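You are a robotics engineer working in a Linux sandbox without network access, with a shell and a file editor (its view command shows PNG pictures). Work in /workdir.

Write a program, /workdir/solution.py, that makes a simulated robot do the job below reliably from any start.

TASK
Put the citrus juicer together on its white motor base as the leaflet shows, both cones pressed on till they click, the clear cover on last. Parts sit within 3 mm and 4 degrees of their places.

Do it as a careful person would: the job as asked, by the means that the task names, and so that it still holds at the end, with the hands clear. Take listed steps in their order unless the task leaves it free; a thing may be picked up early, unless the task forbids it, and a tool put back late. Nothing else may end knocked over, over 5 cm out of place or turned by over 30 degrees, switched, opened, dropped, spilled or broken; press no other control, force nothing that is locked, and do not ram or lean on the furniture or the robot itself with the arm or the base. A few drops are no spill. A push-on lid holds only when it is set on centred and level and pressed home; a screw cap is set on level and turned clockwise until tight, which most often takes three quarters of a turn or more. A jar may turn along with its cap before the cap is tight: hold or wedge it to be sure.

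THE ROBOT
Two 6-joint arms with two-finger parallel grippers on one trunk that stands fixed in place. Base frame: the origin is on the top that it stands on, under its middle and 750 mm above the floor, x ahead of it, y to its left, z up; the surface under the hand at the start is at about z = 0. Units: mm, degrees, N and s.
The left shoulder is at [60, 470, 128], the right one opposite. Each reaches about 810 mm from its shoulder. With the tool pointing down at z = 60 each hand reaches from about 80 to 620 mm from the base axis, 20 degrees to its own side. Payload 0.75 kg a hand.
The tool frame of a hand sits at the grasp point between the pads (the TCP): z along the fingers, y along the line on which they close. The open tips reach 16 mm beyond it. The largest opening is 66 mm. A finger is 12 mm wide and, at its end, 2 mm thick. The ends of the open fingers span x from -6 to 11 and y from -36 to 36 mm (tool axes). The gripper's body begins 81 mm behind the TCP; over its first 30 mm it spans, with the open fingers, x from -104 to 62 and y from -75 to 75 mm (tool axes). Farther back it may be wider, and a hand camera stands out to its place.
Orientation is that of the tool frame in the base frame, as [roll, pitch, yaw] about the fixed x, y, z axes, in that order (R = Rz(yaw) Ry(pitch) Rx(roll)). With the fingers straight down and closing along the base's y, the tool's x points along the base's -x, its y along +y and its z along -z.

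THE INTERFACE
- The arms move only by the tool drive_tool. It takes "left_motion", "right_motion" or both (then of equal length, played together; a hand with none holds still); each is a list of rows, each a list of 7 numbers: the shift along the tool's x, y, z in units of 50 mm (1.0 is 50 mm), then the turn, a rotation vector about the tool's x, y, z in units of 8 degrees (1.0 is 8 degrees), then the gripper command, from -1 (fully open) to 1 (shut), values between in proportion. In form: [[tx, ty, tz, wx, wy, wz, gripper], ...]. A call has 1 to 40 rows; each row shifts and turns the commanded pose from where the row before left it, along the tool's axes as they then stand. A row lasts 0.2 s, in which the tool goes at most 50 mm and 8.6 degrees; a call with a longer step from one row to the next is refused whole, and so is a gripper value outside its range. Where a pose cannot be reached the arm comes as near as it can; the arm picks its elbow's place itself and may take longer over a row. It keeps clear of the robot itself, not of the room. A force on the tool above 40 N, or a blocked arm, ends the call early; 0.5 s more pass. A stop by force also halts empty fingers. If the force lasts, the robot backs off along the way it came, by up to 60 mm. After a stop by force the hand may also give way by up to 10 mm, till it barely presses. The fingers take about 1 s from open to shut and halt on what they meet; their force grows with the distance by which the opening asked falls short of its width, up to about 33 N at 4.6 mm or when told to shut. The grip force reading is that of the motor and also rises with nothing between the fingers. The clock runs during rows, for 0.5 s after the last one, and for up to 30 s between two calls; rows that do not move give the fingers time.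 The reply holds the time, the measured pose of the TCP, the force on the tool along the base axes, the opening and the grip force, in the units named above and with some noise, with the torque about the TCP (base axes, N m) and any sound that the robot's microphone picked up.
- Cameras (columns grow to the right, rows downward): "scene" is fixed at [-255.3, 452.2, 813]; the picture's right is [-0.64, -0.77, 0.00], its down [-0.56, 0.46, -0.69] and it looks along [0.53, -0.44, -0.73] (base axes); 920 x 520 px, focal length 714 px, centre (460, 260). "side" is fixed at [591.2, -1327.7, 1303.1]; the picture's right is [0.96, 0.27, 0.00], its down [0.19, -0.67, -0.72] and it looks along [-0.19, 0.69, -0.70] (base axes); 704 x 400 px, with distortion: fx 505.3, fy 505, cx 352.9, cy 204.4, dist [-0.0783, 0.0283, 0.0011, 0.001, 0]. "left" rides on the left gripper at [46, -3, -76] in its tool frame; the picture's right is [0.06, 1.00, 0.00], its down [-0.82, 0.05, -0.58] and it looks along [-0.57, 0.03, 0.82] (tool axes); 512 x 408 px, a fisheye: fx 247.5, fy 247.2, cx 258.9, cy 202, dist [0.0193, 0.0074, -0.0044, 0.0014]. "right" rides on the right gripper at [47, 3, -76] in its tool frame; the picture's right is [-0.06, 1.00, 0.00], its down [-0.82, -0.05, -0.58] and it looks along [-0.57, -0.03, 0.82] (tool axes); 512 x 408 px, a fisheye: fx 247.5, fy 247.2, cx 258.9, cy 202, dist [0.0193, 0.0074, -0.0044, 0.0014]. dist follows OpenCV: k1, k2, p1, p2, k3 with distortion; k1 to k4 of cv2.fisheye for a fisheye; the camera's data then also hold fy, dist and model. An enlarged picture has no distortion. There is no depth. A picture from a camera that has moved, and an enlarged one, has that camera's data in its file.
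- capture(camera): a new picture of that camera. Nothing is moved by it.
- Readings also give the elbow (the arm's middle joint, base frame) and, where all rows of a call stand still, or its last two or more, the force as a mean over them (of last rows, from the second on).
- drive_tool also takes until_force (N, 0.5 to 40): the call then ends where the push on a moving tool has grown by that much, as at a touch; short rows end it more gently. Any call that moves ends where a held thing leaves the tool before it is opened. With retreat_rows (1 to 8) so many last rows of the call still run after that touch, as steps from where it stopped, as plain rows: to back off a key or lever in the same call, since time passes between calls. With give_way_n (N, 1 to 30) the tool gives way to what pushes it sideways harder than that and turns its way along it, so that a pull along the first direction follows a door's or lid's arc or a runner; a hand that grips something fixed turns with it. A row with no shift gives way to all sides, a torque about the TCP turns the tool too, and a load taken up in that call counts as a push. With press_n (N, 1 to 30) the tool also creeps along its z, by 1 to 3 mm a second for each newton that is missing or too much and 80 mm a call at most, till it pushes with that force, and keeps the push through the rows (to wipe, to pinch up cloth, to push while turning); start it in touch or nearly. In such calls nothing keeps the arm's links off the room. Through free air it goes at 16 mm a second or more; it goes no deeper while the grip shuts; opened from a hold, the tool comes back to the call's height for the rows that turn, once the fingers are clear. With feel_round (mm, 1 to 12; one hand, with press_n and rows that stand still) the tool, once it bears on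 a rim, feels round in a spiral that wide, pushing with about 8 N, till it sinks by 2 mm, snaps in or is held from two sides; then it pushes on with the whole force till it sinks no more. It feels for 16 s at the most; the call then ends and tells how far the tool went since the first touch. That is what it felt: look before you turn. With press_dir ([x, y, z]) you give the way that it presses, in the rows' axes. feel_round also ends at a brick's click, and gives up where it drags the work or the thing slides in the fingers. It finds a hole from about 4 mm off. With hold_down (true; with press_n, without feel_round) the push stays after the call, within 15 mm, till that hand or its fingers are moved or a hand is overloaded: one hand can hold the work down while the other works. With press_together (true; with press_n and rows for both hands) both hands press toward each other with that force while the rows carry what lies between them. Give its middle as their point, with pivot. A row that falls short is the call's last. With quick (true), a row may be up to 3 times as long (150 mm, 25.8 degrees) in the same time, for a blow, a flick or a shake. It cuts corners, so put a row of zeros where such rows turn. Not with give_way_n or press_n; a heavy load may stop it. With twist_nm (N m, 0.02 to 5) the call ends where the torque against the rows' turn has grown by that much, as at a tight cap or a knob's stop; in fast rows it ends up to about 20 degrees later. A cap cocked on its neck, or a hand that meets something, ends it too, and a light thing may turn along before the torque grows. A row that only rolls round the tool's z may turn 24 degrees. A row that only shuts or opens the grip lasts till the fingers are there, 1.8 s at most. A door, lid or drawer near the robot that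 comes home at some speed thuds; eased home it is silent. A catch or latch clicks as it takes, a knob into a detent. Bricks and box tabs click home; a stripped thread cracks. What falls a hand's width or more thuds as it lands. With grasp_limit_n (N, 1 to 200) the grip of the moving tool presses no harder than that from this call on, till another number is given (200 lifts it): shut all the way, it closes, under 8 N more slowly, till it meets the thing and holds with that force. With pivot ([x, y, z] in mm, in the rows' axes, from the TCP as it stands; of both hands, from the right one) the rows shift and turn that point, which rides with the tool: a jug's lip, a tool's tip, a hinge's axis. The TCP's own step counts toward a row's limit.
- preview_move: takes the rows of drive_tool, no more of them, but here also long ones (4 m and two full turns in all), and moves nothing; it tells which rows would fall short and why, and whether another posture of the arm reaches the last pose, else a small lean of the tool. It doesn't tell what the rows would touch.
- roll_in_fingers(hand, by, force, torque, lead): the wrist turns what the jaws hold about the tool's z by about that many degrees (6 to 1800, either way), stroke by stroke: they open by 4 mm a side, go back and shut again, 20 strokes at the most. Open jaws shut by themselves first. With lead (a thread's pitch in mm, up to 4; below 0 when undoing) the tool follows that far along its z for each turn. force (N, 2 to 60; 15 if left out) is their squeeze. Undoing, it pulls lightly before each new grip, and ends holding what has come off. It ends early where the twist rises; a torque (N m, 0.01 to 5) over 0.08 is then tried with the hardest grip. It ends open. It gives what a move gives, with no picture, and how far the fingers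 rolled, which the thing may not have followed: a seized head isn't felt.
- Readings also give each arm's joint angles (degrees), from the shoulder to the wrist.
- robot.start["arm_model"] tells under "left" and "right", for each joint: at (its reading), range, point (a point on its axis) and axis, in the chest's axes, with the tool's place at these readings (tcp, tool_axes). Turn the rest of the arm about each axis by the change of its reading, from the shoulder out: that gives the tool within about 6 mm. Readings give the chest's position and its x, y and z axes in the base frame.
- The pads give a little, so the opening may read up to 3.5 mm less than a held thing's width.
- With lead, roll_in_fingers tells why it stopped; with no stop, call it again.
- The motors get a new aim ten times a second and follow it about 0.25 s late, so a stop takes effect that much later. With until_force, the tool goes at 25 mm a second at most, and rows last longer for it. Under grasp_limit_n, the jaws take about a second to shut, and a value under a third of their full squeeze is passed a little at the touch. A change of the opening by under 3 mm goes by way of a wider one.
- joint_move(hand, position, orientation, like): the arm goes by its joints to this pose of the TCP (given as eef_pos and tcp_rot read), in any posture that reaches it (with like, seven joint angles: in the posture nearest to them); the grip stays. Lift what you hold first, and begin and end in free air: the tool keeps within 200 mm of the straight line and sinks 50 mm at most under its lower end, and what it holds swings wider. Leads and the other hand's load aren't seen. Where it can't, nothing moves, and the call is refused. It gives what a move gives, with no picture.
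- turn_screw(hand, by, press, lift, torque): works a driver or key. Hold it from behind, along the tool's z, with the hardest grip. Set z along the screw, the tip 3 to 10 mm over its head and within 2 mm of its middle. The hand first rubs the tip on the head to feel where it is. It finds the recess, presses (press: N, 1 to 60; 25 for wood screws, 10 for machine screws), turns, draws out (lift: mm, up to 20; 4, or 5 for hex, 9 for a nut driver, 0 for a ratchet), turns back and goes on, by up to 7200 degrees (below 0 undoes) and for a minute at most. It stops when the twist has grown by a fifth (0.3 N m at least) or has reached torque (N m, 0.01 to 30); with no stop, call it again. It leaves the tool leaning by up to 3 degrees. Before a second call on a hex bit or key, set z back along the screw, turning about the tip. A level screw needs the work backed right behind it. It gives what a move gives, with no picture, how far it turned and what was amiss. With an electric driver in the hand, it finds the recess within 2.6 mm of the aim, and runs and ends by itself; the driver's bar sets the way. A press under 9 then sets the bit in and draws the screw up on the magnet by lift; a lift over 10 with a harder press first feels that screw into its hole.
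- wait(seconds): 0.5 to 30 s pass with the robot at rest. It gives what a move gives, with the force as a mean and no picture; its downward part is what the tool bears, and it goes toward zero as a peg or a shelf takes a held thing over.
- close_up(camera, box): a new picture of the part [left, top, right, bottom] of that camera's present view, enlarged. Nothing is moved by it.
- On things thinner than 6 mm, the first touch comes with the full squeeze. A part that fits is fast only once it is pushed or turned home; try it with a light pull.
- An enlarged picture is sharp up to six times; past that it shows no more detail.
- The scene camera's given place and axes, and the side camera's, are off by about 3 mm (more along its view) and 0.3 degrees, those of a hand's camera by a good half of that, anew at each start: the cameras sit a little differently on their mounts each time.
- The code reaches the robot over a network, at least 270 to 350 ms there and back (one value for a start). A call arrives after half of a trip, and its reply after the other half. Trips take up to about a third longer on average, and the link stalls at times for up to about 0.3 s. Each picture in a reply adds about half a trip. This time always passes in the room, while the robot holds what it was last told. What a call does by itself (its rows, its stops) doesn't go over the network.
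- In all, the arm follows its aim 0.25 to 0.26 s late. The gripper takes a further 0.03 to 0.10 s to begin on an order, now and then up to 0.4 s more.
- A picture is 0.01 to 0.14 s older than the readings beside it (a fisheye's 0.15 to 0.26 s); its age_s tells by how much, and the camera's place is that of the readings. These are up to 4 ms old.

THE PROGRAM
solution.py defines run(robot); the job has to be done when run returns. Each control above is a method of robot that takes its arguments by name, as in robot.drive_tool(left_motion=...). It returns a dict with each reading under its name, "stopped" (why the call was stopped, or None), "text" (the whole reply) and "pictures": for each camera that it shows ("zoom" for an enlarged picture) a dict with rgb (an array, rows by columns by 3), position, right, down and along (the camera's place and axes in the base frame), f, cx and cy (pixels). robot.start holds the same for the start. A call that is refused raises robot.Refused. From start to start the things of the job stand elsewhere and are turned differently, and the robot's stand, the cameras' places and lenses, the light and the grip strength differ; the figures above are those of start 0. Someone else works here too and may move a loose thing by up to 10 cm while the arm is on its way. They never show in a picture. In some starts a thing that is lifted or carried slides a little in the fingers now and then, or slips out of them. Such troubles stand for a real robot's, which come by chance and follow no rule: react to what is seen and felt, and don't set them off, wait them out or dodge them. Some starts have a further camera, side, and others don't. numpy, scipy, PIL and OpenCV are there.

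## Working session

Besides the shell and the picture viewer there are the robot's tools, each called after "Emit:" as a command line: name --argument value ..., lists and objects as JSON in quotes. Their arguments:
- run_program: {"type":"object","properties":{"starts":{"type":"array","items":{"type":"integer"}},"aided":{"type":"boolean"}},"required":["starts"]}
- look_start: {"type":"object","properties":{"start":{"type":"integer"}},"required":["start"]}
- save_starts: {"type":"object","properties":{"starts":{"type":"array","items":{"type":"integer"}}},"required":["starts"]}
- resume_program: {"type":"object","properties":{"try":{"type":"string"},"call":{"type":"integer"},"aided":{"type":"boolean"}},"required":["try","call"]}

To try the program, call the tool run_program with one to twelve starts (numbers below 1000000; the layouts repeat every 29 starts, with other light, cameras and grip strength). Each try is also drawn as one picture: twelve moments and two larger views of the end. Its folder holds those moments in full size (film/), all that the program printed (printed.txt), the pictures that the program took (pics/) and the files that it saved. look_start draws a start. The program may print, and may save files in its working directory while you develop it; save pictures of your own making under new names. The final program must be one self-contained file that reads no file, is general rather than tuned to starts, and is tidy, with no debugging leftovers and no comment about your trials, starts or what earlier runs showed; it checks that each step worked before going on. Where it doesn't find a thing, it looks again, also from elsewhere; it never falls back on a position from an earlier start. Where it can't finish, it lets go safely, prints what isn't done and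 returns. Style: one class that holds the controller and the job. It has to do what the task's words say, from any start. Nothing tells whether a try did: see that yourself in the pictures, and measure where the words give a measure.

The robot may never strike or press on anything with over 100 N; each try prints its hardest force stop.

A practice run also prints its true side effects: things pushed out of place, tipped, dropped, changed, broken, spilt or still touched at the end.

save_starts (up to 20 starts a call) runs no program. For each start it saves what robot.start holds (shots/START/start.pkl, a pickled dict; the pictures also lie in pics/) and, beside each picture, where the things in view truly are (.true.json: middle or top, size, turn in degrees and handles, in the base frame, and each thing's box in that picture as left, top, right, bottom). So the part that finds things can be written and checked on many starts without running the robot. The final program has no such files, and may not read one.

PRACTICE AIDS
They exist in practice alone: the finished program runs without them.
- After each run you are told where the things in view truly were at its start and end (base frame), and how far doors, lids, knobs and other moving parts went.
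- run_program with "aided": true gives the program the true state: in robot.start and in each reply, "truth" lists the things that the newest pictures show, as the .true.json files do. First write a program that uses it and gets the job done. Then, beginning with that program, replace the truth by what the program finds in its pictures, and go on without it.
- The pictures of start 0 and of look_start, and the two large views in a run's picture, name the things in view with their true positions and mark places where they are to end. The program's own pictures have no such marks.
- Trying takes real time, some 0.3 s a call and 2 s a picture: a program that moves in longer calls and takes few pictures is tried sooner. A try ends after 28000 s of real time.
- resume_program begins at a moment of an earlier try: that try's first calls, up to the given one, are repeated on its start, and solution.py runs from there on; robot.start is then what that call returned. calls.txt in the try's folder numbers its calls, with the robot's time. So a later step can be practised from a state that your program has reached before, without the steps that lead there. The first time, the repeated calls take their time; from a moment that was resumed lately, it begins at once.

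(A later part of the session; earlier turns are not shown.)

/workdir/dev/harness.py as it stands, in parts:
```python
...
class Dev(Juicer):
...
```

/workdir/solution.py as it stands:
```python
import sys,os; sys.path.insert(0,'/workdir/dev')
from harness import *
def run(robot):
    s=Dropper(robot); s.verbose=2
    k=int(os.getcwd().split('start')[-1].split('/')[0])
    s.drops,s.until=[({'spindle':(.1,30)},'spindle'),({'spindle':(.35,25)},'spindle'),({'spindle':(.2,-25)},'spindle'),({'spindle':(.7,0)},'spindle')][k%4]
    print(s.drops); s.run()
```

Emit:
run_program --starts '[44,45,46,47]' --aided true

```text
start 44: the program ran to its end; ended at 238 s after 101 calls; force stops 0; side effects: none; picture: runs/028_start44/film.png
truly, at the start (base frame, mm): juicer motor base middle [262.0, -67.0, 29.0], turned -83.0 degrees; drive spindle middle [421.0, -35.0, 48.0], turned 54.0 degrees; juicer jug middle [256.0, 94.0, 30.0], turned 177.0 degrees; pulp strainer middle [199.0, -244.0, 11.0], turned 163.0 degrees; pulp sweep middle [408.0, 264.0, 8.0], turned -87.0 degrees; juicer cover middle [510.0, -430.0, 40.0], turned -133.0 degrees; small juicing cone middle [270.0, -402.0, 17.0], turned 122.0 degrees; large juicing cone middle [411.0, 45.0, 24.0], turned 107.0 degrees; leaflet middle [585.0, -63.0, 133.0], turned -93.0 degrees; mill spring middle [268.0, 370.0, 8.0], turned 90.0 degrees; pepper mill knob middle [348.0, 390.0, 9.0], turned 90.0 degrees
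truly, at the end (base frame, mm): juicer motor base middle [262.0, -67.0, 29.0], turned -83.0 degrees; drive spindle middle [262.0, -68.0, 86.0], turned -18.0 degrees; juicer jug middle [256.0, 94.0, 30.0], turned 177.0 degrees; pulp strainer middle [199.0, -244.0, 11.0], turned 163.0 degrees; pulp sweep middle [408.0, 264.0, 8.0], turned -87.0 degrees; juicer cover middle [510.0, -430.0, 40.0], turned -133.0 degrees; small juicing cone middle [270.0, -402.0, 17.0], turned 122.0 degrees; large juicing cone middle [411.0, 45.0, 24.0], turned 107.0 degrees; pepper mill body middle [283.0, 530.0, 44.0], turned 90.0 degrees; pepper mill foot middle [263.0, 443.0, 10.0], turned 90.0 degrees; pepper mill knob middle [348.0, 390.0, 9.0], turned 90.0 degrees; pepper grinder ring middle [363.0, 465.0, 7.0], turned 90.0 degrees; mill spring middle [268.0, 370.0, 8.0], turned 90.0 degrees; pepper mill head middle [383.0, 553.0, 17.0], turned -90.0 degrees; pepper grinder shaft middle [398.0, 645.0, 69.0], turned -90.0 degrees; mill caddy middle [289.0, 675.0, 9.0], turned -90.0 degrees
{'spindle': (0.1, 30)}
[44 102s] !! drop spindle [444.9  -2.1  40.1]
[46 106s] TROUBLE dropped
  identify ('spindle', (array([432.6, -22.5,  11.1]), 'err [32.6 40.5 20.1] tilt 95.0/95')) {'centre': [400.0, -63.0, 8.0], 'tilt': 95, 'yaw': 168.0}

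start 45: the program ran to its end; ended at 233 s after 93 calls; force stops 0; side effects: none; picture: runs/028_start45/film.png
truly, at the start (base frame, mm): juicer motor base middle [258.0, -36.0, 29.0], turned 6.0 degrees; drive spindle middle [373.0, 15.0, 48.0], turned 77.0 degrees; juicer jug middle [233.0, 153.0, 30.0], turned -149.0 degrees; pulp strainer middle [144.0, -214.0, 11.0], turned 69.0 degrees; pulp sweep middle [342.0, 325.0, 8.0], turned -90.0 degrees; juicer cover middle [398.0, -412.0, 40.0], turned 171.0 degrees; small juicing cone middle [326.0, -200.0, 17.0], turned -91.0 degrees; large juicing cone middle [499.0, 300.0, 24.0], turned 92.0 degrees; leaflet middle [580.0, -16.0, 133.0], turned -89.0 degrees; mill spring middle [268.0, 420.0, 8.0], turned 90.0 degrees; pepper mill knob middle [348.0, 440.0, 9.0], turned 90.0 degrees; pepper mill foot middle [263.0, 493.0, 10.0], turned 90.0 degrees; pepper grinder ring middle [363.0, 515.0, 7.0], turned 90.0 degrees; pepper mill body middle [283.0, 580.0, 44.0], turned 90.0 degrees; pepper mill head middle [383.0, 603.0, 17.0], turned -90.0 degrees
truly, at the end (base frame, mm): juicer motor base middle [258.0, -36.0, 29.0], turned 6.0 degrees; drive spindle middle [258.0, -36.0, 86.0], turned 163.0 degrees; juicer jug middle [233.0, 153.0, 30.0], turned -149.0 degrees; pulp strainer middle [144.0, -214.0, 11.0], turned 69.0 degrees; pulp sweep middle [342.0, 325.0, 8.0], turned -90.0 degrees; juicer cover middle [398.0, -412.0, 40.0], turned 171.0 degrees; small juicing cone middle [326.0, -200.0, 17.0], turned -91.0 degrees; large juicing cone middle [499.0, 300.0, 24.0], turned 92.0 degrees; mill spring middle [268.0, 420.0, 8.0], turned 90.0 degrees; pepper mill knob middle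 [348.0, 440.0, 9.0], turned 90.0 degrees; pepper mill body middle [283.0, 580.0, 44.0], turned 90.0 degrees; pepper mill foot middle [263.0, 493.0, 10.0], turned 90.0 degrees; pepper grinder ring middle [363.0, 515.0, 7.0], turned 90.0 degrees; pepper mill head middle [383.0, 603.0, 17.0], turned -90.0 degrees; pepper grinder shaft middle [398.0, 695.0, 69.0], turned -90.0 degrees; spinach cannelloni middle [212.0, -672.0, 22.0], turned -91.0 degrees
{'spindle': (0.35, 25)}
[39 98s] !! drop spindle [386.  -17.3  79.1]
[41 103s] TROUBLE dropped
  identify ('spindle', (array([374. ,  -1.3,  12.3]), 'err [ 25.  -45.3  24.3] tilt 95.7/95')) {'centre': [349.0, 44.0, 8.0], 'tilt': 95, 'yaw': 27.0}

start 46: the program ran to its end; ended at 960 s after 260 calls; force stops 0; side effects: none; picture: runs/028_start46/film.png
truly, at the start (base frame, mm): juicer motor base middle [243.0, -45.0, 29.0], turned -90.0 degrees; drive spindle middle [357.0, -29.0, 48.0], turned 88.0 degrees; juicer jug middle [269.0, 149.0, 30.0], turned -172.0 degrees; pulp strainer middle [220.0, -211.0, 11.0], turned 94.0 degrees; pulp sweep middle [187.0, 305.0, 8.0], turned 88.0 degrees; juicer cover middle [332.0, -392.0, 40.0], turned 141.0 degrees; small juicing cone middle [346.0, -158.0, 17.0], turned 83.0 degrees; large juicing cone middle [366.0, 31.0, 24.0], turned 93.0 degrees; leaflet middle [540.0, -38.0, 133.0], turned -98.0 degrees; mill spring middle [218.0, 370.0, 8.0], turned 90.0 degrees; pepper mill knob middle [298.0, 390.0, 9.0], turned 90.0 degrees; pepper mill foot middle [213.0, 443.0, 10.0], turned 90.0 degrees; pepper grinder ring middle [313.0, 465.0, 7.0], turned 90.0 degrees; pepper mill body middle [233.0, 530.0, 44.0], turned 90.0 degrees; pepper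 mill head middle [333.0, 553.0, 17.0], turned -90.0 degrees
truly, at the end (base frame, mm): juicer motor base middle [243.0, -45.0, 29.0], turned -90.0 degrees; drive spindle middle [409.0, -41.0, 8.0], turned -35.0 degrees; juicer jug middle [269.0, 149.0, 30.0], turned -172.0 degrees; pulp strainer middle [220.0, -211.0, 11.0], turned 94.0 degrees; pulp sweep middle [187.0, 305.0, 8.0], turned 88.0 degrees; juicer cover middle [332.0, -392.0, 40.0], turned 141.0 degrees; small juicing cone middle [346.0, -158.0, 17.0], turned 83.0 degrees; large juicing cone middle [366.0, 31.0, 24.0], turned 93.0 degrees; pepper mill body middle [233.0, 530.0, 44.0], turned 90.0 degrees; pepper grinder ring middle [313.0, 465.0, 7.0], turned 90.0 degrees; pepper mill knob middle [298.0, 390.0, 9.0], turned 90.0 degrees; pepper mill head middle [333.0, 553.0, 17.0], turned -90.0 degrees; pepper mill foot middle [213.0, 443.0, 10.0], turned 90.0 degrees; mill spring middle [218.0, 370.0, 8.0], turned 90.0 degrees; pepper grinder shaft middle [348.0, 645.0, 69.0], turned -90.0 degrees; salt grinder shaft middle [348.0, 705.0, 69.0], turned -90.0 degrees
{'spindle': (0.2, -25)}
[39 100s] !! drop spindle [336.2 -72.2  72.6]
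[41 105s] TROUBLE dropped
  identify ('spindle', (array([381.7, -82.4,  12.8]), 'err [-27.3 -41.4  23.8] tilt 96.0/95')) {'centre': [409.0, -41.0, 8.0], 'tilt': 95, 'yaw': -35.0}
[58 139s] TROUBLE no hand can bring the spindle to its place
  identify ('spindle', (array([381.5, -81.9,  12.7]), 'err [-27.5 -40.9  23.7] tilt 95.9/95')) {'centre': [409.0, -41.0, 8.0], 'tilt': 95, 'yaw': -35.0}
[72 194s] TROUBLE no hand can bring the spindle to its place
  identify ('spindle', (array([381.6, -81.3,  12.3]), 'err [-27.4 -40.3  23.3] tilt 95.8/95')) {'centre': [409.0, -41.0, 8.0], 'tilt': 95, 'yaw': -35.0}
[86 250s] TROUBLE no hand can bring the spindle to its place
  identify ('spindle', None) {'centre': [409.0, -41.0, 8.0], 'tilt': 95, 'yaw': -35.0}
  identify ('spindle', None) {'centre': [409.0, -41.0, 8.0], 'tilt': 95, 'yaw': -35.0}
  identify ('spindle', (array([380.3, -80.6,  12.5]), 'err [-28.7 -39.6  23.5] tilt 95.3/95')) {'centre': [409.0, -41.0, 8.0], 'tilt': 95, 'yaw': -35.0}
[128 418s] TROUBLE no hand can bring the spindle to its place
  identify ('spindle', None) {'centre': [409.0, -41.0, 8.0], 'tilt': 95, 'yaw': -35.0}
  identify ('spindle', None) {'centre': [409.0, -41.0, 8.0], 'tilt': 95, 'yaw': -35.0}
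  identify ('spindle', None) {'centre': [409.0, -41.0, 8.0], 'tilt': 95, 'yaw': -35.0}
  identify ('spindle', None) {'centre': [409.0, -41.0, 8.0], 'tilt': 95, 'yaw': -35.0}
[184 639s] TROUBLE the spindle is not to be found
  identify ('spindle', None) {'centre': [409.0, -41.0, 8.0], 'tilt': 95, 'yaw': -35.0}
  identify ('spindle', None) {'centre': [409.0, -41.0, 8.0], 'tilt': 95, 'yaw': -35.0}
  identify ('spindle', None) {'centre': [409.0, -41.0, 8.0], 'tilt': 95, 'yaw': -35.0}
  identify ('spindle', None) {'centre': [409.0, -41.0, 8.0], 'tilt': 95, 'yaw': -35.0}
[240 860s] TROUBLE the spindle is not to be found
  identify ('spindle', (array([427.2,  -1.7,  12.1]), 'err [18.2 39.3 23.1] tilt 95.6/95')) {'centre': [409.0, -41.0, 8.0], 'tilt': 95, 'yaw': -35.0}
[258 953s] TROUBLE the spindle is no longer where it stood
Not in place: spindle, jug, strainer, sweep, small cone, large cone, cover; the spindle is no longer where it stood.

start 47: the program ran to its end; ended at 235 s after 99 calls; force stops 0; side effects: none; picture: runs/028_start47/film.png
truly, at the start (base frame, mm): juicer motor base middle [241.0, -1.0, 29.0], turned -3.0 degrees; drive spindle middle [354.0, -28.0, 48.0], turned 88.0 degrees; juicer jug middle [270.0, 165.0, 30.0], turned -179.0 degrees; pulp strainer middle [223.0, -197.0, 11.0], turned 100.0 degrees; pulp sweep middle [320.0, 328.0, 8.0], turned 94.0 degrees; juicer cover middle [266.0, -393.0, 40.0], turned 52.0 degrees; small juicing cone middle [371.0, -127.0, 17.0], turned 68.0 degrees; large juicing cone middle [406.0, 108.0, 24.0], turned 90.0 degrees; pepper mill knob middle [348.0, 440.0, 9.0], turned 90.0 degrees; mill spring middle [268.0, 420.0, 8.0], turned 90.0 degrees; leaflet middle [580.0, 20.0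, 133.0], turned -99.0 degrees; pepper mill foot middle [263.0, 493.0, 10.0], turned 90.0 degrees; pepper grinder ring middle [363.0, 515.0, 7.0], turned 90.0 degrees; pepper mill body middle [283.0, 580.0, 44.0], turned 90.0 degrees; pepper mill head middle [383.0, 603.0, 17.0], turned -90.0 degrees
truly, at the end (base frame, mm): juicer motor base middle [241.0, -1.0, 29.0], turned -3.0 degrees; drive spindle middle [241.0, 0.0, 86.0], turned 91.0 degrees; juicer jug middle [270.0, 165.0, 30.0], turned -179.0 degrees; pulp strainer middle [223.0, -197.0, 11.0], turned 100.0 degrees; pulp sweep middle [320.0, 328.0, 8.0], turned 94.0 degrees; juicer cover middle [266.0, -393.0, 40.0], turned 52.0 degrees; small juicing cone middle [371.0, -127.0, 17.0], turned 68.0 degrees; large juicing cone middle [406.0, 108.0, 24.0], turned 90.0 degrees; pepper mill knob middle [348.0, 440.0, 9.0], turned 90.0 degrees; pepper mill body middle [283.0, 580.0, 44.0], turned 90.0 degrees; pepper mill foot middle [263.0, 493.0, 10.0], turned 90.0 degrees; pepper grinder ring middle [363.0, 515.0, 7.0], turned 90.0 degrees; pepper mill head middle [383.0, 603.0, 17.0], turned -90.0 degrees; pepper grinder shaft middle [398.0, 695.0, 69.0], turned -90.0 degrees; spinach cannelloni middle [212.0, -672.0, 22.0], turned -91.0 degrees; mill caddy middle [289.0, 725.0, 9.0], turned -90.0 degrees
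{'spindle': (0.7, 0)}
[39 100s] !! drop spindle [262.   -1.4 101. ]
[41 103s] TROUBLE dropped
  identify ('spindle', (array([261. ,  -1.6,  51.6]), 'err [ 0.   2.4 -0.4] tilt 1.6/0')) {'centre': [261.0, -4.0, 100.0], 'tilt': 0, 'yaw': 102.0}
```

```bash
cd /workdir && cp solution.py dev/sol_dropper.py && cat > dev/sol_dev.py <<'E'
import sys; sys.path.insert(0,'/workdir/dev')
from harness import *
def run(robot):
    s=Dev(robot); s.verbose=2; s.run()
E
cp dev/sol_dev.py solution.py; df -h . | tail -1; du -sh runs; nproc
```

```text
/dev/vda        252G  6.5G   75G   9% /
4.6G	runs
2
```

Emit:
run_program --starts '[56,57,58,59,60,61,62,63,64,65,66,67]' --aided true

```text
start 56: the program ran to its end; ended at 587 s after 308 calls; force stops 0; side effects: none; picture: runs/029_start56/film.png
truly, at the start (base frame, mm): juicer motor base middle [247.0, 71.0, 29.0], turned -90.0 degrees; drive spindle middle [359.0, 78.0, 48.0], turned 82.0 degrees; juicer jug middle [56.0, 192.0, 30.0], turned 29.0 degrees; pulp strainer middle [134.0, -102.0, 11.0], turned 92.0 degrees; pulp sweep middle [446.0, 385.0, 8.0], turned -2.0 degrees; juicer cover middle [137.0, -302.0, 40.0], turned -6.0 degrees; small juicing cone middle [373.0, -29.0, 17.0], turned 66.0 degrees; large juicing cone middle [277.0, -158.0, 24.0], turned 143.0 degrees; pepper mill knob middle [298.0, 490.0, 9.0], turned 90.0 degrees; mill spring middle [218.0, 470.0, 8.0], turned 90.0 degrees; pepper grinder ring middle [313.0, 565.0, 7.0], turned 90.0 degrees; pepper mill foot middle [213.0, 543.0, 10.0], turned 90.0 degrees; spinach cannelloni middle [162.0, -622.0, 22.0], turned -91.0 degrees; pepper mill body middle [233.0, 630.0, 44.0], turned 90.0 degrees; spinach cannelloni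 middle [162.0, -684.0, 22.0], turned -88.0 degrees; pepper mill head middle [333.0, 653.0, 17.0], turned -90.0 degrees
truly, at the end (base frame, mm): juicer motor base middle [247.0, 71.0, 29.0], turned -90.0 degrees; drive spindle middle [248.0, 71.0, 86.0], turned 74.0 degrees; juicer jug middle [259.0, 82.0, 82.0], turned -135.0 degrees; pulp strainer middle [248.0, 71.0, 111.0], turned 102.0 degrees; pulp sweep middle [253.0, 61.0, 112.0], turned -61.0 degrees; juicer cover middle [246.0, 71.0, 156.0], turned -128.0 degrees; small juicing cone middle [248.0, 71.0, 139.0], turned 53.0 degrees; large juicing cone middle [248.0, 71.0, 149.0], turned 153.0 degrees; pepper mill knob middle [298.0, 490.0, 9.0], turned 90.0 degrees; mill spring middle [218.0, 470.0, 8.0], turned 90.0 degrees; pepper grinder ring middle [313.0, 565.0, 7.0], turned 90.0 degrees; pepper mill foot middle [213.0, 543.0, 10.0], turned 90.0 degrees; pepper mill body middle [233.0, 630.0, 44.0], turned 90.0 degrees; pepper mill head middle [333.0, 653.0, 17.0], turned -90.0 degrees; spinach cannelloni middle [162.0, -622.0, 22.0], turned -91.0 degrees; spinach cannelloni middle [162.0, -684.0, 22.0], turned -88.0 degrees
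[228 438s] !! drive_tool None ['heard: snap']
[267 504s] !! drive_tool None ['heard: snap']

start 57: the program ran to its end; ended at 702 s after 359 calls; force stops 0; side effects: none; picture: runs/029_start57/film.png
truly, at the start (base frame, mm): juicer motor base middle [222.0, -77.0, 29.0], turned -79.0 degrees; drive spindle middle [385.0, 0.0, 48.0], turned 83.0 degrees; juicer jug middle [151.0, 147.0, 30.0], turned -145.0 degrees; pulp strainer middle [51.0, -150.0, 11.0], turned -176.0 degrees; pulp sweep middle [464.0, 236.0, 8.0], turned -75.0 degrees; juicer cover middle [310.0, -455.0, 40.0], turned 61.0 degrees; small juicing cone middle [321.0, -316.0, 17.0], turned 166.0 degrees; large juicing cone middle [362.0, -120.0, 24.0], turned -150.0 degrees; leaflet middle [556.0, -126.0, 133.0], turned -96.0 degrees; pepper mill knob middle [298.0, 390.0, 9.0], turned 90.0 degrees; mill spring middle [218.0, 370.0, 8.0], turned 90.0 degrees; pepper grinder ring middle [313.0, 465.0, 7.0], turned 90.0 degrees; pepper mill foot middle [213.0, 443.0, 10.0], turned 90.0 degrees
truly, at the end (base frame, mm): juicer motor base middle [222.0, -77.0, 29.0], turned -79.0 degrees; drive spindle middle [221.0, -77.0, 86.0], turned 99.0 degrees; juicer jug middle [233.0, -67.0, 82.0], turned -143.0 degrees; pulp strainer middle [221.0, -77.0, 111.0], turned 127.0 degrees; pulp sweep middle [225.0, -89.0, 112.0], turned -75.0 degrees; juicer cover middle [222.0, -79.0, 156.0], turned 130.0 degrees; small juicing cone middle [221.0, -77.0, 139.0], turned -148.0 degrees; large juicing cone middle [221.0, -77.0, 149.0], turned -63.0 degrees; pepper mill body middle [233.0, 530.0, 44.0], turned 90.0 degrees; pepper grinder ring middle [313.0, 465.0, 7.0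], turned 90.0 degrees; pepper mill knob middle [298.0, 390.0, 9.0], turned 90.0 degrees; pepper mill head middle [333.0, 553.0, 17.0], turned -90.0 degrees; pepper mill foot middle [213.0, 443.0, 10.0], turned 90.0 degrees; mill spring middle [218.0, 370.0, 8.0], turned 90.0 degrees; pepper grinder shaft middle [348.0, 645.0, 69.0], turned -90.0 degrees; salt grinder shaft middle [348.0, 705.0, 69.0], turned -90.0 degrees
[247 492s] !! drive_tool None ['heard: snap']
[288 567s] !! drive_tool None ['heard: snap']
[331 644s] TROUBLE the cover sits off centre

start 58: the program ran to its end; ended at 600 s after 328 calls; force stops 0; side effects: none; picture: runs/029_start58/film.png
truly, at the start (base frame, mm): juicer motor base middle [212.0, -51.0, 29.0], turned -91.0 degrees; drive spindle middle [356.0, -89.0, 48.0], turned 125.0 degrees; juicer jug middle [172.0, 145.0, 30.0], turned 172.0 degrees; pulp strainer middle [152.0, -261.0, 11.0], turned 89.0 degrees; pulp sweep middle [441.0, 241.0, 8.0], turned -65.0 degrees; juicer cover middle [413.0, -415.0, 40.0], turned 104.0 degrees; small juicing cone middle [285.0, -167.0, 17.0], turned -94.0 degrees; large juicing cone middle [342.0, 26.0, 24.0], turned 93.0 degrees; leaflet middle [512.0, -50.0, 133.0], turned -92.0 degrees; pepper mill knob middle [298.0, 390.0, 9.0], turned 90.0 degrees; mill spring middle [218.0, 370.0, 8.0], turned 90.0 degrees; pepper mill foot middle [213.0, 443.0, 10.0], turned 90.0 degrees; pepper grinder ring middle [313.0, 465.0, 7.0], turned 90.0 degrees; pepper mill body middle [233.0, 530.0, 44.0], turned 90.0 degrees; pepper mill head middle [333.0, 553.0, 17.0], turned -90.0 degrees
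truly, at the end (base frame, mm): juicer motor base middle [212.0, -51.0, 29.0], turned -91.0 degrees; drive spindle middle [212.0, -51.0, 86.0], turned 151.0 degrees; juicer jug middle [227.0, -52.0, 82.0], turned 174.0 degrees; pulp strainer middle [211.0, -50.0, 111.0], turned 57.0 degrees; pulp sweep middle [218.0, -61.0, 112.0], turned -58.0 degrees; juicer cover middle [211.0, -51.0, 156.0], turned 165.0 degrees; small juicing cone middle [212.0, -51.0, 139.0], turned -15.0 degrees; large juicing cone middle [212.0, -51.0, 149.0], turned 99.0 degrees; pepper mill body middle [233.0, 530.0, 44.0], turned 90.0 degrees; pepper grinder ring middle [313.0, 465.0, 7.0], turned 90.0 degrees; pepper mill knob middle [298.0, 390.0, 9.0], turned 90.0 degrees; pepper mill head middle [333.0, 553.0, 17.0], turned -90.0 degrees; pepper mill foot middle [213.0, 443.0, 10.0], turned 90.0 degrees; mill spring middle [218.0, 370.0, 8.0], turned 90.0 degrees; pepper grinder shaft middle [348.0, 645.0, 69.0], turned -90.0 degrees; salt grinder shaft middle [348.0, 705.0, 69.0], turned -90.0 degrees
[245 449s] !! drive_tool None ['heard: snap']
[292 528s] !! drive_tool None ['heard: snap']

start 59: the program ran to its end; ended at 665 s after 353 calls; force stops 0; side effects: none; picture: runs/029_start59/film.png
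truly, at the start (base frame, mm): juicer motor base middle [203.0, 18.0, 29.0], turned -89.0 degrees; drive spindle middle [340.0, -72.0, 48.0], turned 58.0 degrees; juicer jug middle [223.0, 202.0, 30.0], turned -177.0 degrees; pulp strainer middle [80.0, -179.0, 11.0], turned -18.0 degrees; pulp sweep middle [385.0, 269.0, 8.0], turned -107.0 degrees; juicer cover middle [311.0, -363.0, 40.0], turned -24.0 degrees; small juicing cone middle [320.0, -217.0, 17.0], turned -63.0 degrees; large juicing cone middle [506.0, 241.0, 24.0], turned -161.0 degrees; leaflet middle [538.0, -86.0, 133.0], turned -86.0 degrees; pepper mill knob middle [298.0, 440.0, 9.0], turned 90.0 degrees; mill spring middle [218.0, 420.0, 8.0], turned 90.0 degrees; pepper grinder ring middle [313.0, 515.0, 7.0], turned 90.0 degrees; pepper mill foot middle [213.0, 493.0, 10.0], turned 90.0 degrees; pepper mill body middle [233.0, 580.0, 44.0], turned 90.0 degrees
truly, at the end (base frame, mm): juicer motor base middle [203.0, 18.0, 29.0], turned -89.0 degrees; drive spindle middle [203.0, 18.0, 86.0], turned 67.0 degrees; juicer jug middle [219.0, 14.0, 82.0], turned 168.0 degrees; pulp strainer middle [203.0, 18.0, 111.0], turned -38.0 degrees; pulp sweep middle [193.0, 24.0, 112.0], turned 152.0 degrees; juicer cover middle [203.0, 19.0, 156.0], turned -25.0 degrees; small juicing cone middle [203.0, 18.0, 139.0], turned -41.0 degrees; large juicing cone middle [203.0, 18.0, 149.0], turned 155.0 degrees; pepper mill knob middle [298.0, 440.0, 9.0], turned 90.0 degrees; pepper mill body middle [233.0, 580.0, 44.0], turned 90.0 degrees; pepper grinder ring middle [313.0, 515.0, 7.0], turned 90.0 degrees; pepper mill foot middle [213.0, 493.0, 10.0], turned 90.0 degrees; pepper mill head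 middle [333.0, 603.0, 17.0], turned -90.0 degrees; pepper grinder shaft middle [348.0, 695.0, 69.0], turned -90.0 degrees; spinach cannelloni middle [162.0, -672.0, 22.0], turned -91.0 degrees; shaft holder middle [348.0, 725.0, 6.0], turned -90.0 degrees
[220 426s] !! drive_tool None ['heard: snap']
[266 508s] !! drive_tool None ['heard: snap']
[318 595s] TROUBLE the cover sits off centre

start 60: the program ran to its end; ended at 597 s after 317 calls; force stops 0; side effects: none; picture: runs/029_start60/film.png
truly, at the start (base frame, mm): juicer motor base middle [204.0, -54.0, 29.0], turned 173.0 degrees; drive spindle middle [327.0, -154.0, 48.0], turned 83.0 degrees; juicer jug middle [220.0, 125.0, 30.0], turned -175.0 degrees; pulp strainer middle [164.0, -251.0, 11.0], turned 90.0 degrees; pulp sweep middle [269.0, 274.0, 8.0], turned 52.0 degrees; juicer cover middle [346.0, -428.0, 40.0], turned 177.0 degrees; small juicing cone middle [289.0, -230.0, 17.0], turned 42.0 degrees; large juicing cone middle [355.0, 67.0, 24.0], turned 92.0 degrees; mill spring middle [218.0, 370.0, 8.0], turned 90.0 degrees; leaflet middle [550.0, 37.0, 133.0], turned -105.0 degrees; pepper mill knob middle [298.0, 390.0, 9.0], turned 90.0 degrees; pepper mill foot middle [213.0, 443.0, 10.0], turned 90.0 degrees; pepper grinder ring middle [313.0, 465.0, 7.0], turned 90.0 degrees; pepper mill body middle [233.0, 530.0, 44.0], turned 90.0 degrees; pepper mill head middle [333.0, 553.0, 17.0], turned -90.0 degrees
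truly, at the end (base frame, mm): juicer motor base middle [204.0, -54.0, 29.0], turned 173.0 degrees; drive spindle middle [204.0, -54.0, 86.0], turned 99.0 degrees; juicer jug middle [220.0, -55.0, 82.0], turned 174.0 degrees; pulp strainer middle [204.0, -54.0, 111.0], turned 92.0 degrees; pulp sweep middle [216.0, -54.0, 112.0], turned 1.0 degrees; juicer cover middle [204.0, -55.0, 156.0], turned -121.0 degrees; small juicing cone middle [204.0, -54.0, 139.0], turned 51.0 degrees; large juicing cone middle [204.0, -54.0, 149.0], turned 66.0 degrees; pepper mill body middle [233.0, 530.0, 44.0], turned 90.0 degrees; pepper grinder ring middle [313.0, 465.0, 7.0], turned 90.0 degrees; pepper mill knob middle [298.0, 390.0, 9.0], turned 90.0 degrees; pepper mill foot middle [213.0, 443.0, 10.0], turned 90.0 degrees; pepper mill head middle [333.0, 553.0, 17.0], turned -90.0 degrees; mill spring middle [218.0, 370.0, 8.0], turned 90.0 degrees; pepper grinder shaft middle [348.0, 645.0, 69.0], turned -90.0 degrees; salt grinder shaft middle [348.0, 705.0, 69.0], turned -90.0 degrees
[224 432s] !! drive_tool None ['heard: snap']
[271 512s] !! drive_tool None ['heard: snap']

start 61: the program ran to its end; ended at 836 s after 453 calls; force stops 0; side effects: none; picture: runs/029_start61/film.png
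truly, at the start (base frame, mm): juicer motor base middle [225.0, -37.0, 29.0], turned -87.0 degrees; drive spindle middle [357.0, 2.0, 48.0], turned 71.0 degrees; juicer jug middle [170.0, 129.0, 30.0], turned -176.0 degrees; pulp strainer middle [203.0, -246.0, 11.0], turned -37.0 degrees; pulp sweep middle [140.0, 310.0, 8.0], turned 26.0 degrees; juicer cover middle [396.0, -478.0, 40.0], turned -177.0 degrees; small juicing cone middle [353.0, -177.0, 17.0], turned 71.0 degrees; large juicing cone middle [368.0, 100.0, 24.0], turned -33.0 degrees; leaflet middle [552.0, 49.0, 133.0], turned -93.0 degrees; pepper mill knob middle [298.0, 390.0, 9.0], turned 90.0 degrees; mill spring middle [218.0, 370.0, 8.0], turned 90.0 degrees; pepper mill foot middle [213.0, 443.0, 10.0], turned 90.0 degrees; pepper grinder ring middle [313.0, 465.0, 7.0], turned 90.0 degrees; pepper mill body middle [233.0, 530.0, 44.0], turned 90.0 degrees; pepper mill head middle [333.0, 553.0, 17.0], turned -90.0 degrees
truly, at the end (base frame, mm): juicer motor base middle [225.0, -37.0, 29.0], turned -87.0 degrees; drive spindle middle [225.0, -37.0, 86.0], turned 85.0 degrees; juicer jug middle [242.0, -39.0, 82.0], turned 172.0 degrees; pulp strainer middle [226.0, -37.0, 111.0], turned -29.0 degrees; pulp sweep middle [215.0, -31.0, 112.0], turned 148.0 degrees; juicer cover middle [226.0, -37.0, 156.0], turned -101.0 degrees; small juicing cone middle [225.0, -37.0, 139.0], turned 102.0 degrees; large juicing cone middle [225.0, -37.0, 149.0], turned -54.0 degrees; pepper mill body middle [233.0, 530.0, 44.0], turned 90.0 degrees; pepper mill knob middle [298.0, 390.0, 9.0], turned 90.0 degrees; pepper grinder ring middle [313.0, 465.0, 7.0], turned 90.0 degrees; pepper mill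 foot middle [213.0, 443.0, 10.0], turned 90.0 degrees; pepper mill head middle [333.0, 553.0, 17.0], turned -90.0 degrees; mill spring middle [218.0, 370.0, 8.0], turned 90.0 degrees; pepper grinder shaft middle [348.0, 645.0, 69.0], turned -90.0 degrees; salt grinder shaft middle [348.0, 705.0, 69.0], turned -90.0 degrees
[243 469s] !! drive_tool None ['heard: snap']
[294 556s] !! drive_tool None ['heard: snap']
[338 635s] TROUBLE the cover sits off centre
[366 686s] TROUBLE the cover sits off centre
[406 754s] TROUBLE the cover sits off centre

start 62: the program ran to its end; ended at 649 s after 335 calls; force stops 0; side effects: none; picture: runs/029_start62/film.png
truly, at the start (base frame, mm): juicer motor base middle [173.0, 20.0, 29.0], turned 16.0 degrees; drive spindle middle [296.0, 6.0, 48.0], turned 106.0 degrees; juicer jug middle [146.0, 225.0, 30.0], turned -12.0 degrees; pulp strainer middle [219.0, -167.0, 11.0], turned 89.0 degrees; pulp sweep middle [338.0, 289.0, 8.0], turned 50.0 degrees; juicer cover middle [232.0, -363.0, 40.0], turned -133.0 degrees; small juicing cone middle [352.0, -140.0, 17.0], turned -10.0 degrees; large juicing cone middle [316.0, 84.0, 24.0], turned 38.0 degrees; leaflet middle [541.0, -20.0, 133.0], turned -95.0 degrees; pepper mill knob middle [298.0, 440.0, 9.0], turned 90.0 degrees; mill spring middle [218.0, 420.0, 8.0], turned 90.0 degrees; pepper grinder ring middle [313.0, 515.0, 7.0], turned 90.0 degrees; pepper mill foot middle [213.0, 493.0, 10.0], turned 90.0 degrees; pepper mill body middle [233.0, 580.0, 44.0], turned 90.0 degrees; pepper mill head middle [333.0, 603.0, 17.0], turned -90.0 degrees; pepper grinder shaft middle [348.0, 695.0, 69.0], turned -90.0 degrees
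truly, at the end (base frame, mm): juicer motor base middle [173.0, 20.0, 29.0], turned 16.0 degrees; drive spindle middle [173.0, 21.0, 87.0], turned 118.0 degrees; juicer jug middle [158.0, 24.0, 82.0], turned -14.0 degrees; pulp strainer middle [172.0, 19.0, 111.0], turned 95.0 degrees; pulp sweep middle [181.0, 29.0, 112.0], turned 46.0 degrees; juicer cover middle [171.0, 19.0, 156.0], turned 153.0 degrees; small juicing cone middle [173.0, 21.0, 139.0], turned 16.0 degrees; large juicing cone middle [173.0, 21.0, 149.0], turned 30.0 degrees; pepper mill knob middle [298.0, 440.0, 9.0], turned 90.0 degrees; pepper grinder ring middle [313.0, 515.0, 7.0], turned 90.0 degrees; pepper mill body middle [233.0, 580.0, 44.0], turned 90.0 degrees; mill spring middle [218.0, 420.0, 8.0], turned 90.0 degrees; pepper mill foot middle [213.0, 493.0, 10.0], turned 90.0 degrees; pepper mill head middle [333.0, 603.0, 17.0], turned -90.0 degrees; pepper grinder shaft middle [348.0, 695.0, 69.0], turned -90.0 degrees; spinach cannelloni middle [162.0, -672.0, 22.0], turned -91.0 degrees
[256 493s] !! drive_tool None ['heard: snap']
[298 569s] !! drive_tool None ['heard: snap']

start 63: the program ran to its end; ended at 565 s after 300 calls; force stops 0; side effects: none; picture: runs/029_start63/film.png
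truly, at the start (base frame, mm): juicer motor base middle [199.0, -58.0, 29.0], turned -88.0 degrees; drive spindle middle [305.0, -62.0, 48.0], turned 78.0 degrees; juicer jug middle [240.0, 108.0, 30.0], turned 175.0 degrees; pulp strainer middle [232.0, -216.0, 11.0], turned 88.0 degrees; pulp sweep middle [146.0, 277.0, 8.0], turned 106.0 degrees; juicer cover middle [335.0, -416.0, 40.0], turned 110.0 degrees; small juicing cone middle [367.0, -64.0, 17.0], turned -71.0 degrees; large juicing cone middle [366.0, 21.0, 24.0], turned 76.0 degrees; leaflet middle [553.0, 10.0, 133.0], turned -101.0 degrees; mill spring middle [218.0, 370.0, 8.0], turned 90.0 degrees; pepper mill knob middle [298.0, 390.0, 9.0], turned 90.0 degrees; pepper mill foot middle [213.0, 443.0, 10.0], turned 90.0 degrees; pepper grinder ring middle [313.0, 465.0, 7.0], turned 90.0 degrees; pepper mill body middle [233.0, 530.0, 44.0], turned 90.0 degrees; pepper mill head middle [333.0, 553.0, 17.0], turned -90.0 degrees
truly, at the end (base frame, mm): juicer motor base middle [199.0, -58.0, 29.0], turned -88.0 degrees; drive spindle middle [198.0, -58.0, 86.0], turned 81.0 degrees; juicer jug middle [212.0, -49.0, 82.0], turned -148.0 degrees; pulp strainer middle [199.0, -57.0, 111.0], turned 95.0 degrees; pulp sweep middle [186.0, -54.0, 112.0], turned 167.0 degrees; juicer cover middle [199.0, -57.0, 156.0], turned 173.0 degrees; small juicing cone middle [198.0, -58.0, 139.0], turned -49.0 degrees; large juicing cone middle [198.0, -58.0, 149.0], turned 104.0 degrees; pepper mill body middle [233.0, 530.0, 44.0], turned 90.0 degrees; pepper grinder ring middle [313.0, 465.0, 7.0], turned 90.0 degrees; pepper mill knob middle [298.0, 390.0, 9.0], turned 90.0 degrees; pepper mill foot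 middle [213.0, 443.0, 10.0], turned 90.0 degrees; pepper mill head middle [333.0, 553.0, 17.0], turned -90.0 degrees; mill spring middle [218.0, 370.0, 8.0], turned 90.0 degrees; pepper grinder shaft middle [348.0, 645.0, 69.0], turned -90.0 degrees; salt grinder shaft middle [348.0, 705.0, 69.0], turned -90.0 degrees
[217 416s] !! drive_tool None ['heard: snap']
[259 490s] !! drive_tool None ['heard: snap']

start 64: the program ran to its end; ended at 412 s after 212 calls; force stops 0; side effects: none; picture: runs/029_start64/film.png
truly, at the start (base frame, mm): juicer motor base middle [238.0, -56.0, 29.0], turned -90.0 degrees; drive spindle middle [384.0, 10.0, 48.0], turned 115.0 degrees; juicer jug middle [178.0, 142.0, 30.0], turned -67.0 degrees; pulp strainer middle [173.0, -237.0, 11.0], turned 114.0 degrees; pulp sweep middle [331.0, 269.0, 8.0], turned -173.0 degrees; juicer cover middle [309.0, -437.0, 40.0], turned 19.0 degrees; small juicing cone middle [366.0, -180.0, 17.0], turned 8.0 degrees; large juicing cone middle [333.0, 136.0, 24.0], turned 103.0 degrees; mill spring middle [218.0, 370.0, 8.0], turned 90.0 degrees; pepper mill knob middle [298.0, 390.0, 9.0], turned 90.0 degrees; leaflet middle [563.0, -32.0, 133.0], turned -100.0 degrees; pepper mill foot middle [213.0, 443.0, 10.0], turned 90.0 degrees; pepper grinder ring middle [313.0, 465.0, 7.0], turned 90.0 degrees; pepper mill body middle [233.0, 530.0, 44.0], turned 90.0 degrees; pepper mill head middle [333.0, 553.0, 17.0], turned -90.0 degrees
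truly, at the end (base frame, mm): juicer motor base middle [238.0, -56.0, 29.0], turned -90.0 degrees; drive spindle middle [238.0, -56.0, 86.0], turned 103.0 degrees; juicer jug middle [229.0, -42.0, 82.0], turned -56.0 degrees; pulp strainer middle [237.0, -55.0, 111.0], turned 127.0 degrees; pulp sweep middle [335.0, 268.0, 8.0], turned -150.0 degrees; juicer cover middle [309.0, -437.0, 40.0], turned 19.0 degrees; small juicing cone middle [366.0, -180.0, 17.0], turned 8.0 degrees; large juicing cone middle [333.0, 136.0, 24.0], turned 103.0 degrees; pepper mill knob middle [298.0, 390.0, 9.0], turned 90.0 degrees; pepper mill foot middle [213.0, 443.0, 10.0], turned 90.0 degrees; mill spring middle [218.0, 370.0, 8.0], turned 90.0 degrees; pepper grinder shaft middle [348.0, 645.0, 69.0], turned -90.0 degrees; salt grinder shaft middle [348.0, 705.0, 69.0], turned -90.0 degrees; mill caddy middle [239.0, 675.0, 9.0], turned -90.0 degrees; leaflet middle [516.0, 675.0, 133.0], turned -90.0 degrees; spinach cannelloni middle [162.0, -722.0, 22.0], turned -91.0 degrees
[183 345s] TROUBLE the sweep is not seen in the fingers
[186 357s] TROUBLE the sweep is not seen in the fingers
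[188 361s] TROUBLE the sweep is not seen in the fingers
[190 365s] TROUBLE the sweep is not seen in the fingers
[192 369s] TROUBLE the sweep is not seen in the fingers
[194 373s] TROUBLE the sweep is not seen in the fingers
[196 376s] TROUBLE the sweep is not seen in the fingers
[198 380s] TROUBLE the sweep is not seen in the fingers
Not in place: sweep, small cone, large cone, cover; the sweep is not seen in the fingers.

start 65: the program ran to its end; ended at 683 s after 351 calls; force stops 0; side effects: none; picture: runs/029_start65/film.png
truly, at the start (base frame, mm): juicer motor base middle [215.0, -59.0, 29.0], turned -93.0 degrees; drive spindle middle [373.0, -123.0, 48.0], turned 85.0 degrees; juicer jug middle [232.0, 117.0, 30.0], turned 163.0 degrees; pulp strainer middle [104.0, -301.0, 11.0], turned 138.0 degrees; pulp sweep middle [245.0, 284.0, 8.0], turned -19.0 degrees; juicer cover middle [437.0, -402.0, 40.0], turned -147.0 degrees; small juicing cone middle [332.0, -211.0, 17.0], turned 37.0 degrees; large juicing cone middle [356.0, 28.0, 24.0], turned 89.0 degrees; leaflet middle [532.0, -21.0, 133.0], turned -85.0 degrees; pepper mill knob middle [298.0, 390.0, 9.0], turned 90.0 degrees; mill spring middle [218.0, 370.0, 8.0], turned 90.0 degrees; pepper mill foot middle [213.0, 443.0, 10.0], turned 90.0 degrees; pepper grinder ring middle [313.0, 465.0, 7.0], turned 90.0 degrees; pepper mill body middle [233.0, 530.0, 44.0], turned 90.0 degrees; pepper mill head middle [333.0, 553.0, 17.0], turned -90.0 degrees
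truly, at the end (base frame, mm): juicer motor base middle [215.0, -59.0, 29.0], turned -93.0 degrees; drive spindle middle [215.0, -59.0, 86.0], turned 116.0 degrees; juicer jug middle [228.0, -67.0, 82.0], turned 148.0 degrees; pulp strainer middle [214.0, -58.0, 111.0], turned 86.0 degrees; pulp sweep middle [223.0, -50.0, 112.0], turned 47.0 degrees; juicer cover middle [214.0, -59.0, 156.0], turned -107.0 degrees; small juicing cone middle [215.0, -59.0, 139.0], turned 70.0 degrees; large juicing cone middle [215.0, -59.0, 149.0], turned 67.0 degrees; pepper mill body middle [233.0, 530.0, 44.0], turned 90.0 degrees; pepper grinder ring middle [313.0, 465.0, 7.0], turned 90.0 degrees; pepper mill knob middle [298.0, 390.0, 9.0], turned 90.0 degrees; pepper mill foot middle [213.0, 443.0, 10.0], turned 90.0 degrees; mill spring middle [218.0, 370.0, 8.0], turned 90.0 degrees; pepper mill head middle [333.0, 553.0, 17.0], turned -90.0 degrees; pepper grinder shaft middle [348.0, 645.0, 69.0], turned -90.0 degrees; salt grinder shaft middle [348.0, 705.0, 69.0], turned -90.0 degrees
[232 458s] !! drive_tool None ['heard: snap']
[277 540s] !! drive_tool None ['heard: snap']
[317 616s] TROUBLE the cover sits off centre

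start 66: the program ran to its end; ended at 773 s after 392 calls; force stops 0; side effects: none; picture: runs/029_start66/film.png
truly, at the start (base frame, mm): juicer motor base middle [291.0, 18.0, 29.0], turned -91.0 degrees; drive spindle middle [369.0, -81.0, 48.0], turned 95.0 degrees; juicer jug middle [276.0, 185.0, 30.0], turned -180.0 degrees; pulp strainer middle [251.0, -152.0, 11.0], turned -105.0 degrees; pulp sweep middle [376.0, 340.0, 8.0], turned -176.0 degrees; juicer cover middle [238.0, -348.0, 40.0], turned 31.0 degrees; small juicing cone middle [502.0, -170.0, 17.0], turned 171.0 degrees; large juicing cone middle [430.0, 107.0, 24.0], turned 113.0 degrees; mill spring middle [268.0, 420.0, 8.0], turned 90.0 degrees; pepper mill knob middle [348.0, 440.0, 9.0], turned 90.0 degrees; leaflet middle [588.0, 99.0, 133.0], turned -88.0 degrees; pepper mill foot middle [263.0, 493.0, 10.0], turned 90.0 degrees; pepper grinder ring middle [363.0, 515.0, 7.0], turned 90.0 degrees; pepper mill body middle [283.0, 580.0, 44.0], turned 90.0 degrees; pepper mill head middle [383.0, 603.0, 17.0], turned -90.0 degrees
truly, at the end (base frame, mm): juicer motor base middle [209.0, 35.0, 29.0], turned -93.0 degrees; drive spindle middle [209.0, 36.0, 86.0], turned 124.0 degrees; juicer jug middle [225.0, 31.0, 82.0], turned 165.0 degrees; pulp strainer middle [210.0, 35.0, 111.0], turned -101.0 degrees; pulp sweep middle [198.0, 38.0, 112.0], turned 165.0 degrees; juicer cover middle [210.0, 34.0, 156.0], turned -174.0 degrees; small juicing cone middle [209.0, 36.0, 139.0], turned 168.0 degrees; large juicing cone middle [209.0, 36.0, 149.0], turned 84.0 degrees; pepper mill knob middle [348.0, 440.0, 9.0], turned 90.0 degrees; mill spring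 middle [268.0, 420.0, 8.0], turned 90.0 degrees; pepper mill body middle [283.0, 580.0, 44.0], turned 90.0 degrees; pepper mill foot middle [263.0, 493.0, 10.0], turned 90.0 degrees; pepper grinder ring middle [363.0, 515.0, 7.0], turned 90.0 degrees; pepper mill head middle [383.0, 603.0, 17.0], turned -90.0 degrees; pepper grinder shaft middle [398.0, 695.0, 69.0], turned -90.0 degrees; spinach cannelloni middle [212.0, -672.0, 22.0], turned -91.0 degrees
[58 130s] TROUBLE the spindle is not seen in its place
[295 592s] !! drive_tool None ['heard: snap']
[349 683s] !! drive_tool None ['heard: snap']

start 67: the program ran to its end; ended at 584 s after 321 calls; force stops 0; side effects: none; picture: runs/029_start67/film.png
truly, at the start (base frame, mm): juicer motor base middle [206.0, -41.0, 29.0], turned 179.0 degrees; drive spindle middle [322.0, -40.0, 48.0], turned 63.0 degrees; juicer jug middle [233.0, 169.0, 30.0], turned 161.0 degrees; pulp strainer middle [198.0, -205.0, 11.0], turned 101.0 degrees; pulp sweep middle [400.0, 192.0, 8.0], turned 82.0 degrees; juicer cover middle [246.0, -434.0, 40.0], turned -125.0 degrees; small juicing cone middle [376.0, -3.0, 17.0], turned -85.0 degrees; large juicing cone middle [373.0, -136.0, 24.0], turned -2.0 degrees; leaflet middle [547.0, -102.0, 133.0], turned -97.0 degrees; pepper mill knob middle [298.0, 390.0, 9.0], turned 90.0 degrees; mill spring middle [218.0, 370.0, 8.0], turned 90.0 degrees; pepper grinder ring middle [313.0, 465.0, 7.0], turned 90.0 degrees; pepper mill foot middle [213.0, 443.0, 10.0], turned 90.0 degrees; pepper mill body middle [233.0, 530.0, 44.0], turned 90.0 degrees; pepper mill head middle [333.0, 553.0, 17.0], turned -90.0 degrees; pepper grinder shaft middle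 [348.0, 645.0, 69.0], turned -90.0 degrees
truly, at the end (base frame, mm): juicer motor base middle [206.0, -41.0, 29.0], turned 179.0 degrees; drive spindle middle [205.0, -41.0, 86.0], turned 87.0 degrees; juicer jug middle [221.0, -44.0, 82.0], turned 172.0 degrees; pulp strainer middle [206.0, -41.0, 111.0], turned 112.0 degrees; pulp sweep middle [213.0, -33.0, 112.0], turned 45.0 degrees; juicer cover middle [206.0, -42.0, 156.0], turned -158.0 degrees; small juicing cone middle [205.0, -41.0, 139.0], turned -68.0 degrees; large juicing cone middle [205.0, -41.0, 149.0], turned 16.0 degrees; pepper mill body middle [233.0, 530.0, 44.0], turned 90.0 degrees; pepper grinder ring middle [313.0, 465.0, 7.0], turned 90.0 degrees; pepper mill knob middle [298.0, 390.0, 9.0], turned 90.0 degrees; pepper mill foot middle [213.0, 443.0, 10.0], turned 90.0 degrees; pepper mill head middle [333.0, 553.0, 17.0], turned -90.0 degrees; mill spring middle [218.0, 370.0, 8.0], turned 90.0 degrees; pepper grinder shaft middle [348.0, 645.0, 69.0], turned -90.0 degrees; salt grinder shaft middle [348.0, 705.0, 69.0], turned -90.0 degrees
[238 432s] !! drive_tool None ['heard: snap']
[285 513s] !! drive_tool None ['heard: snap']
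```

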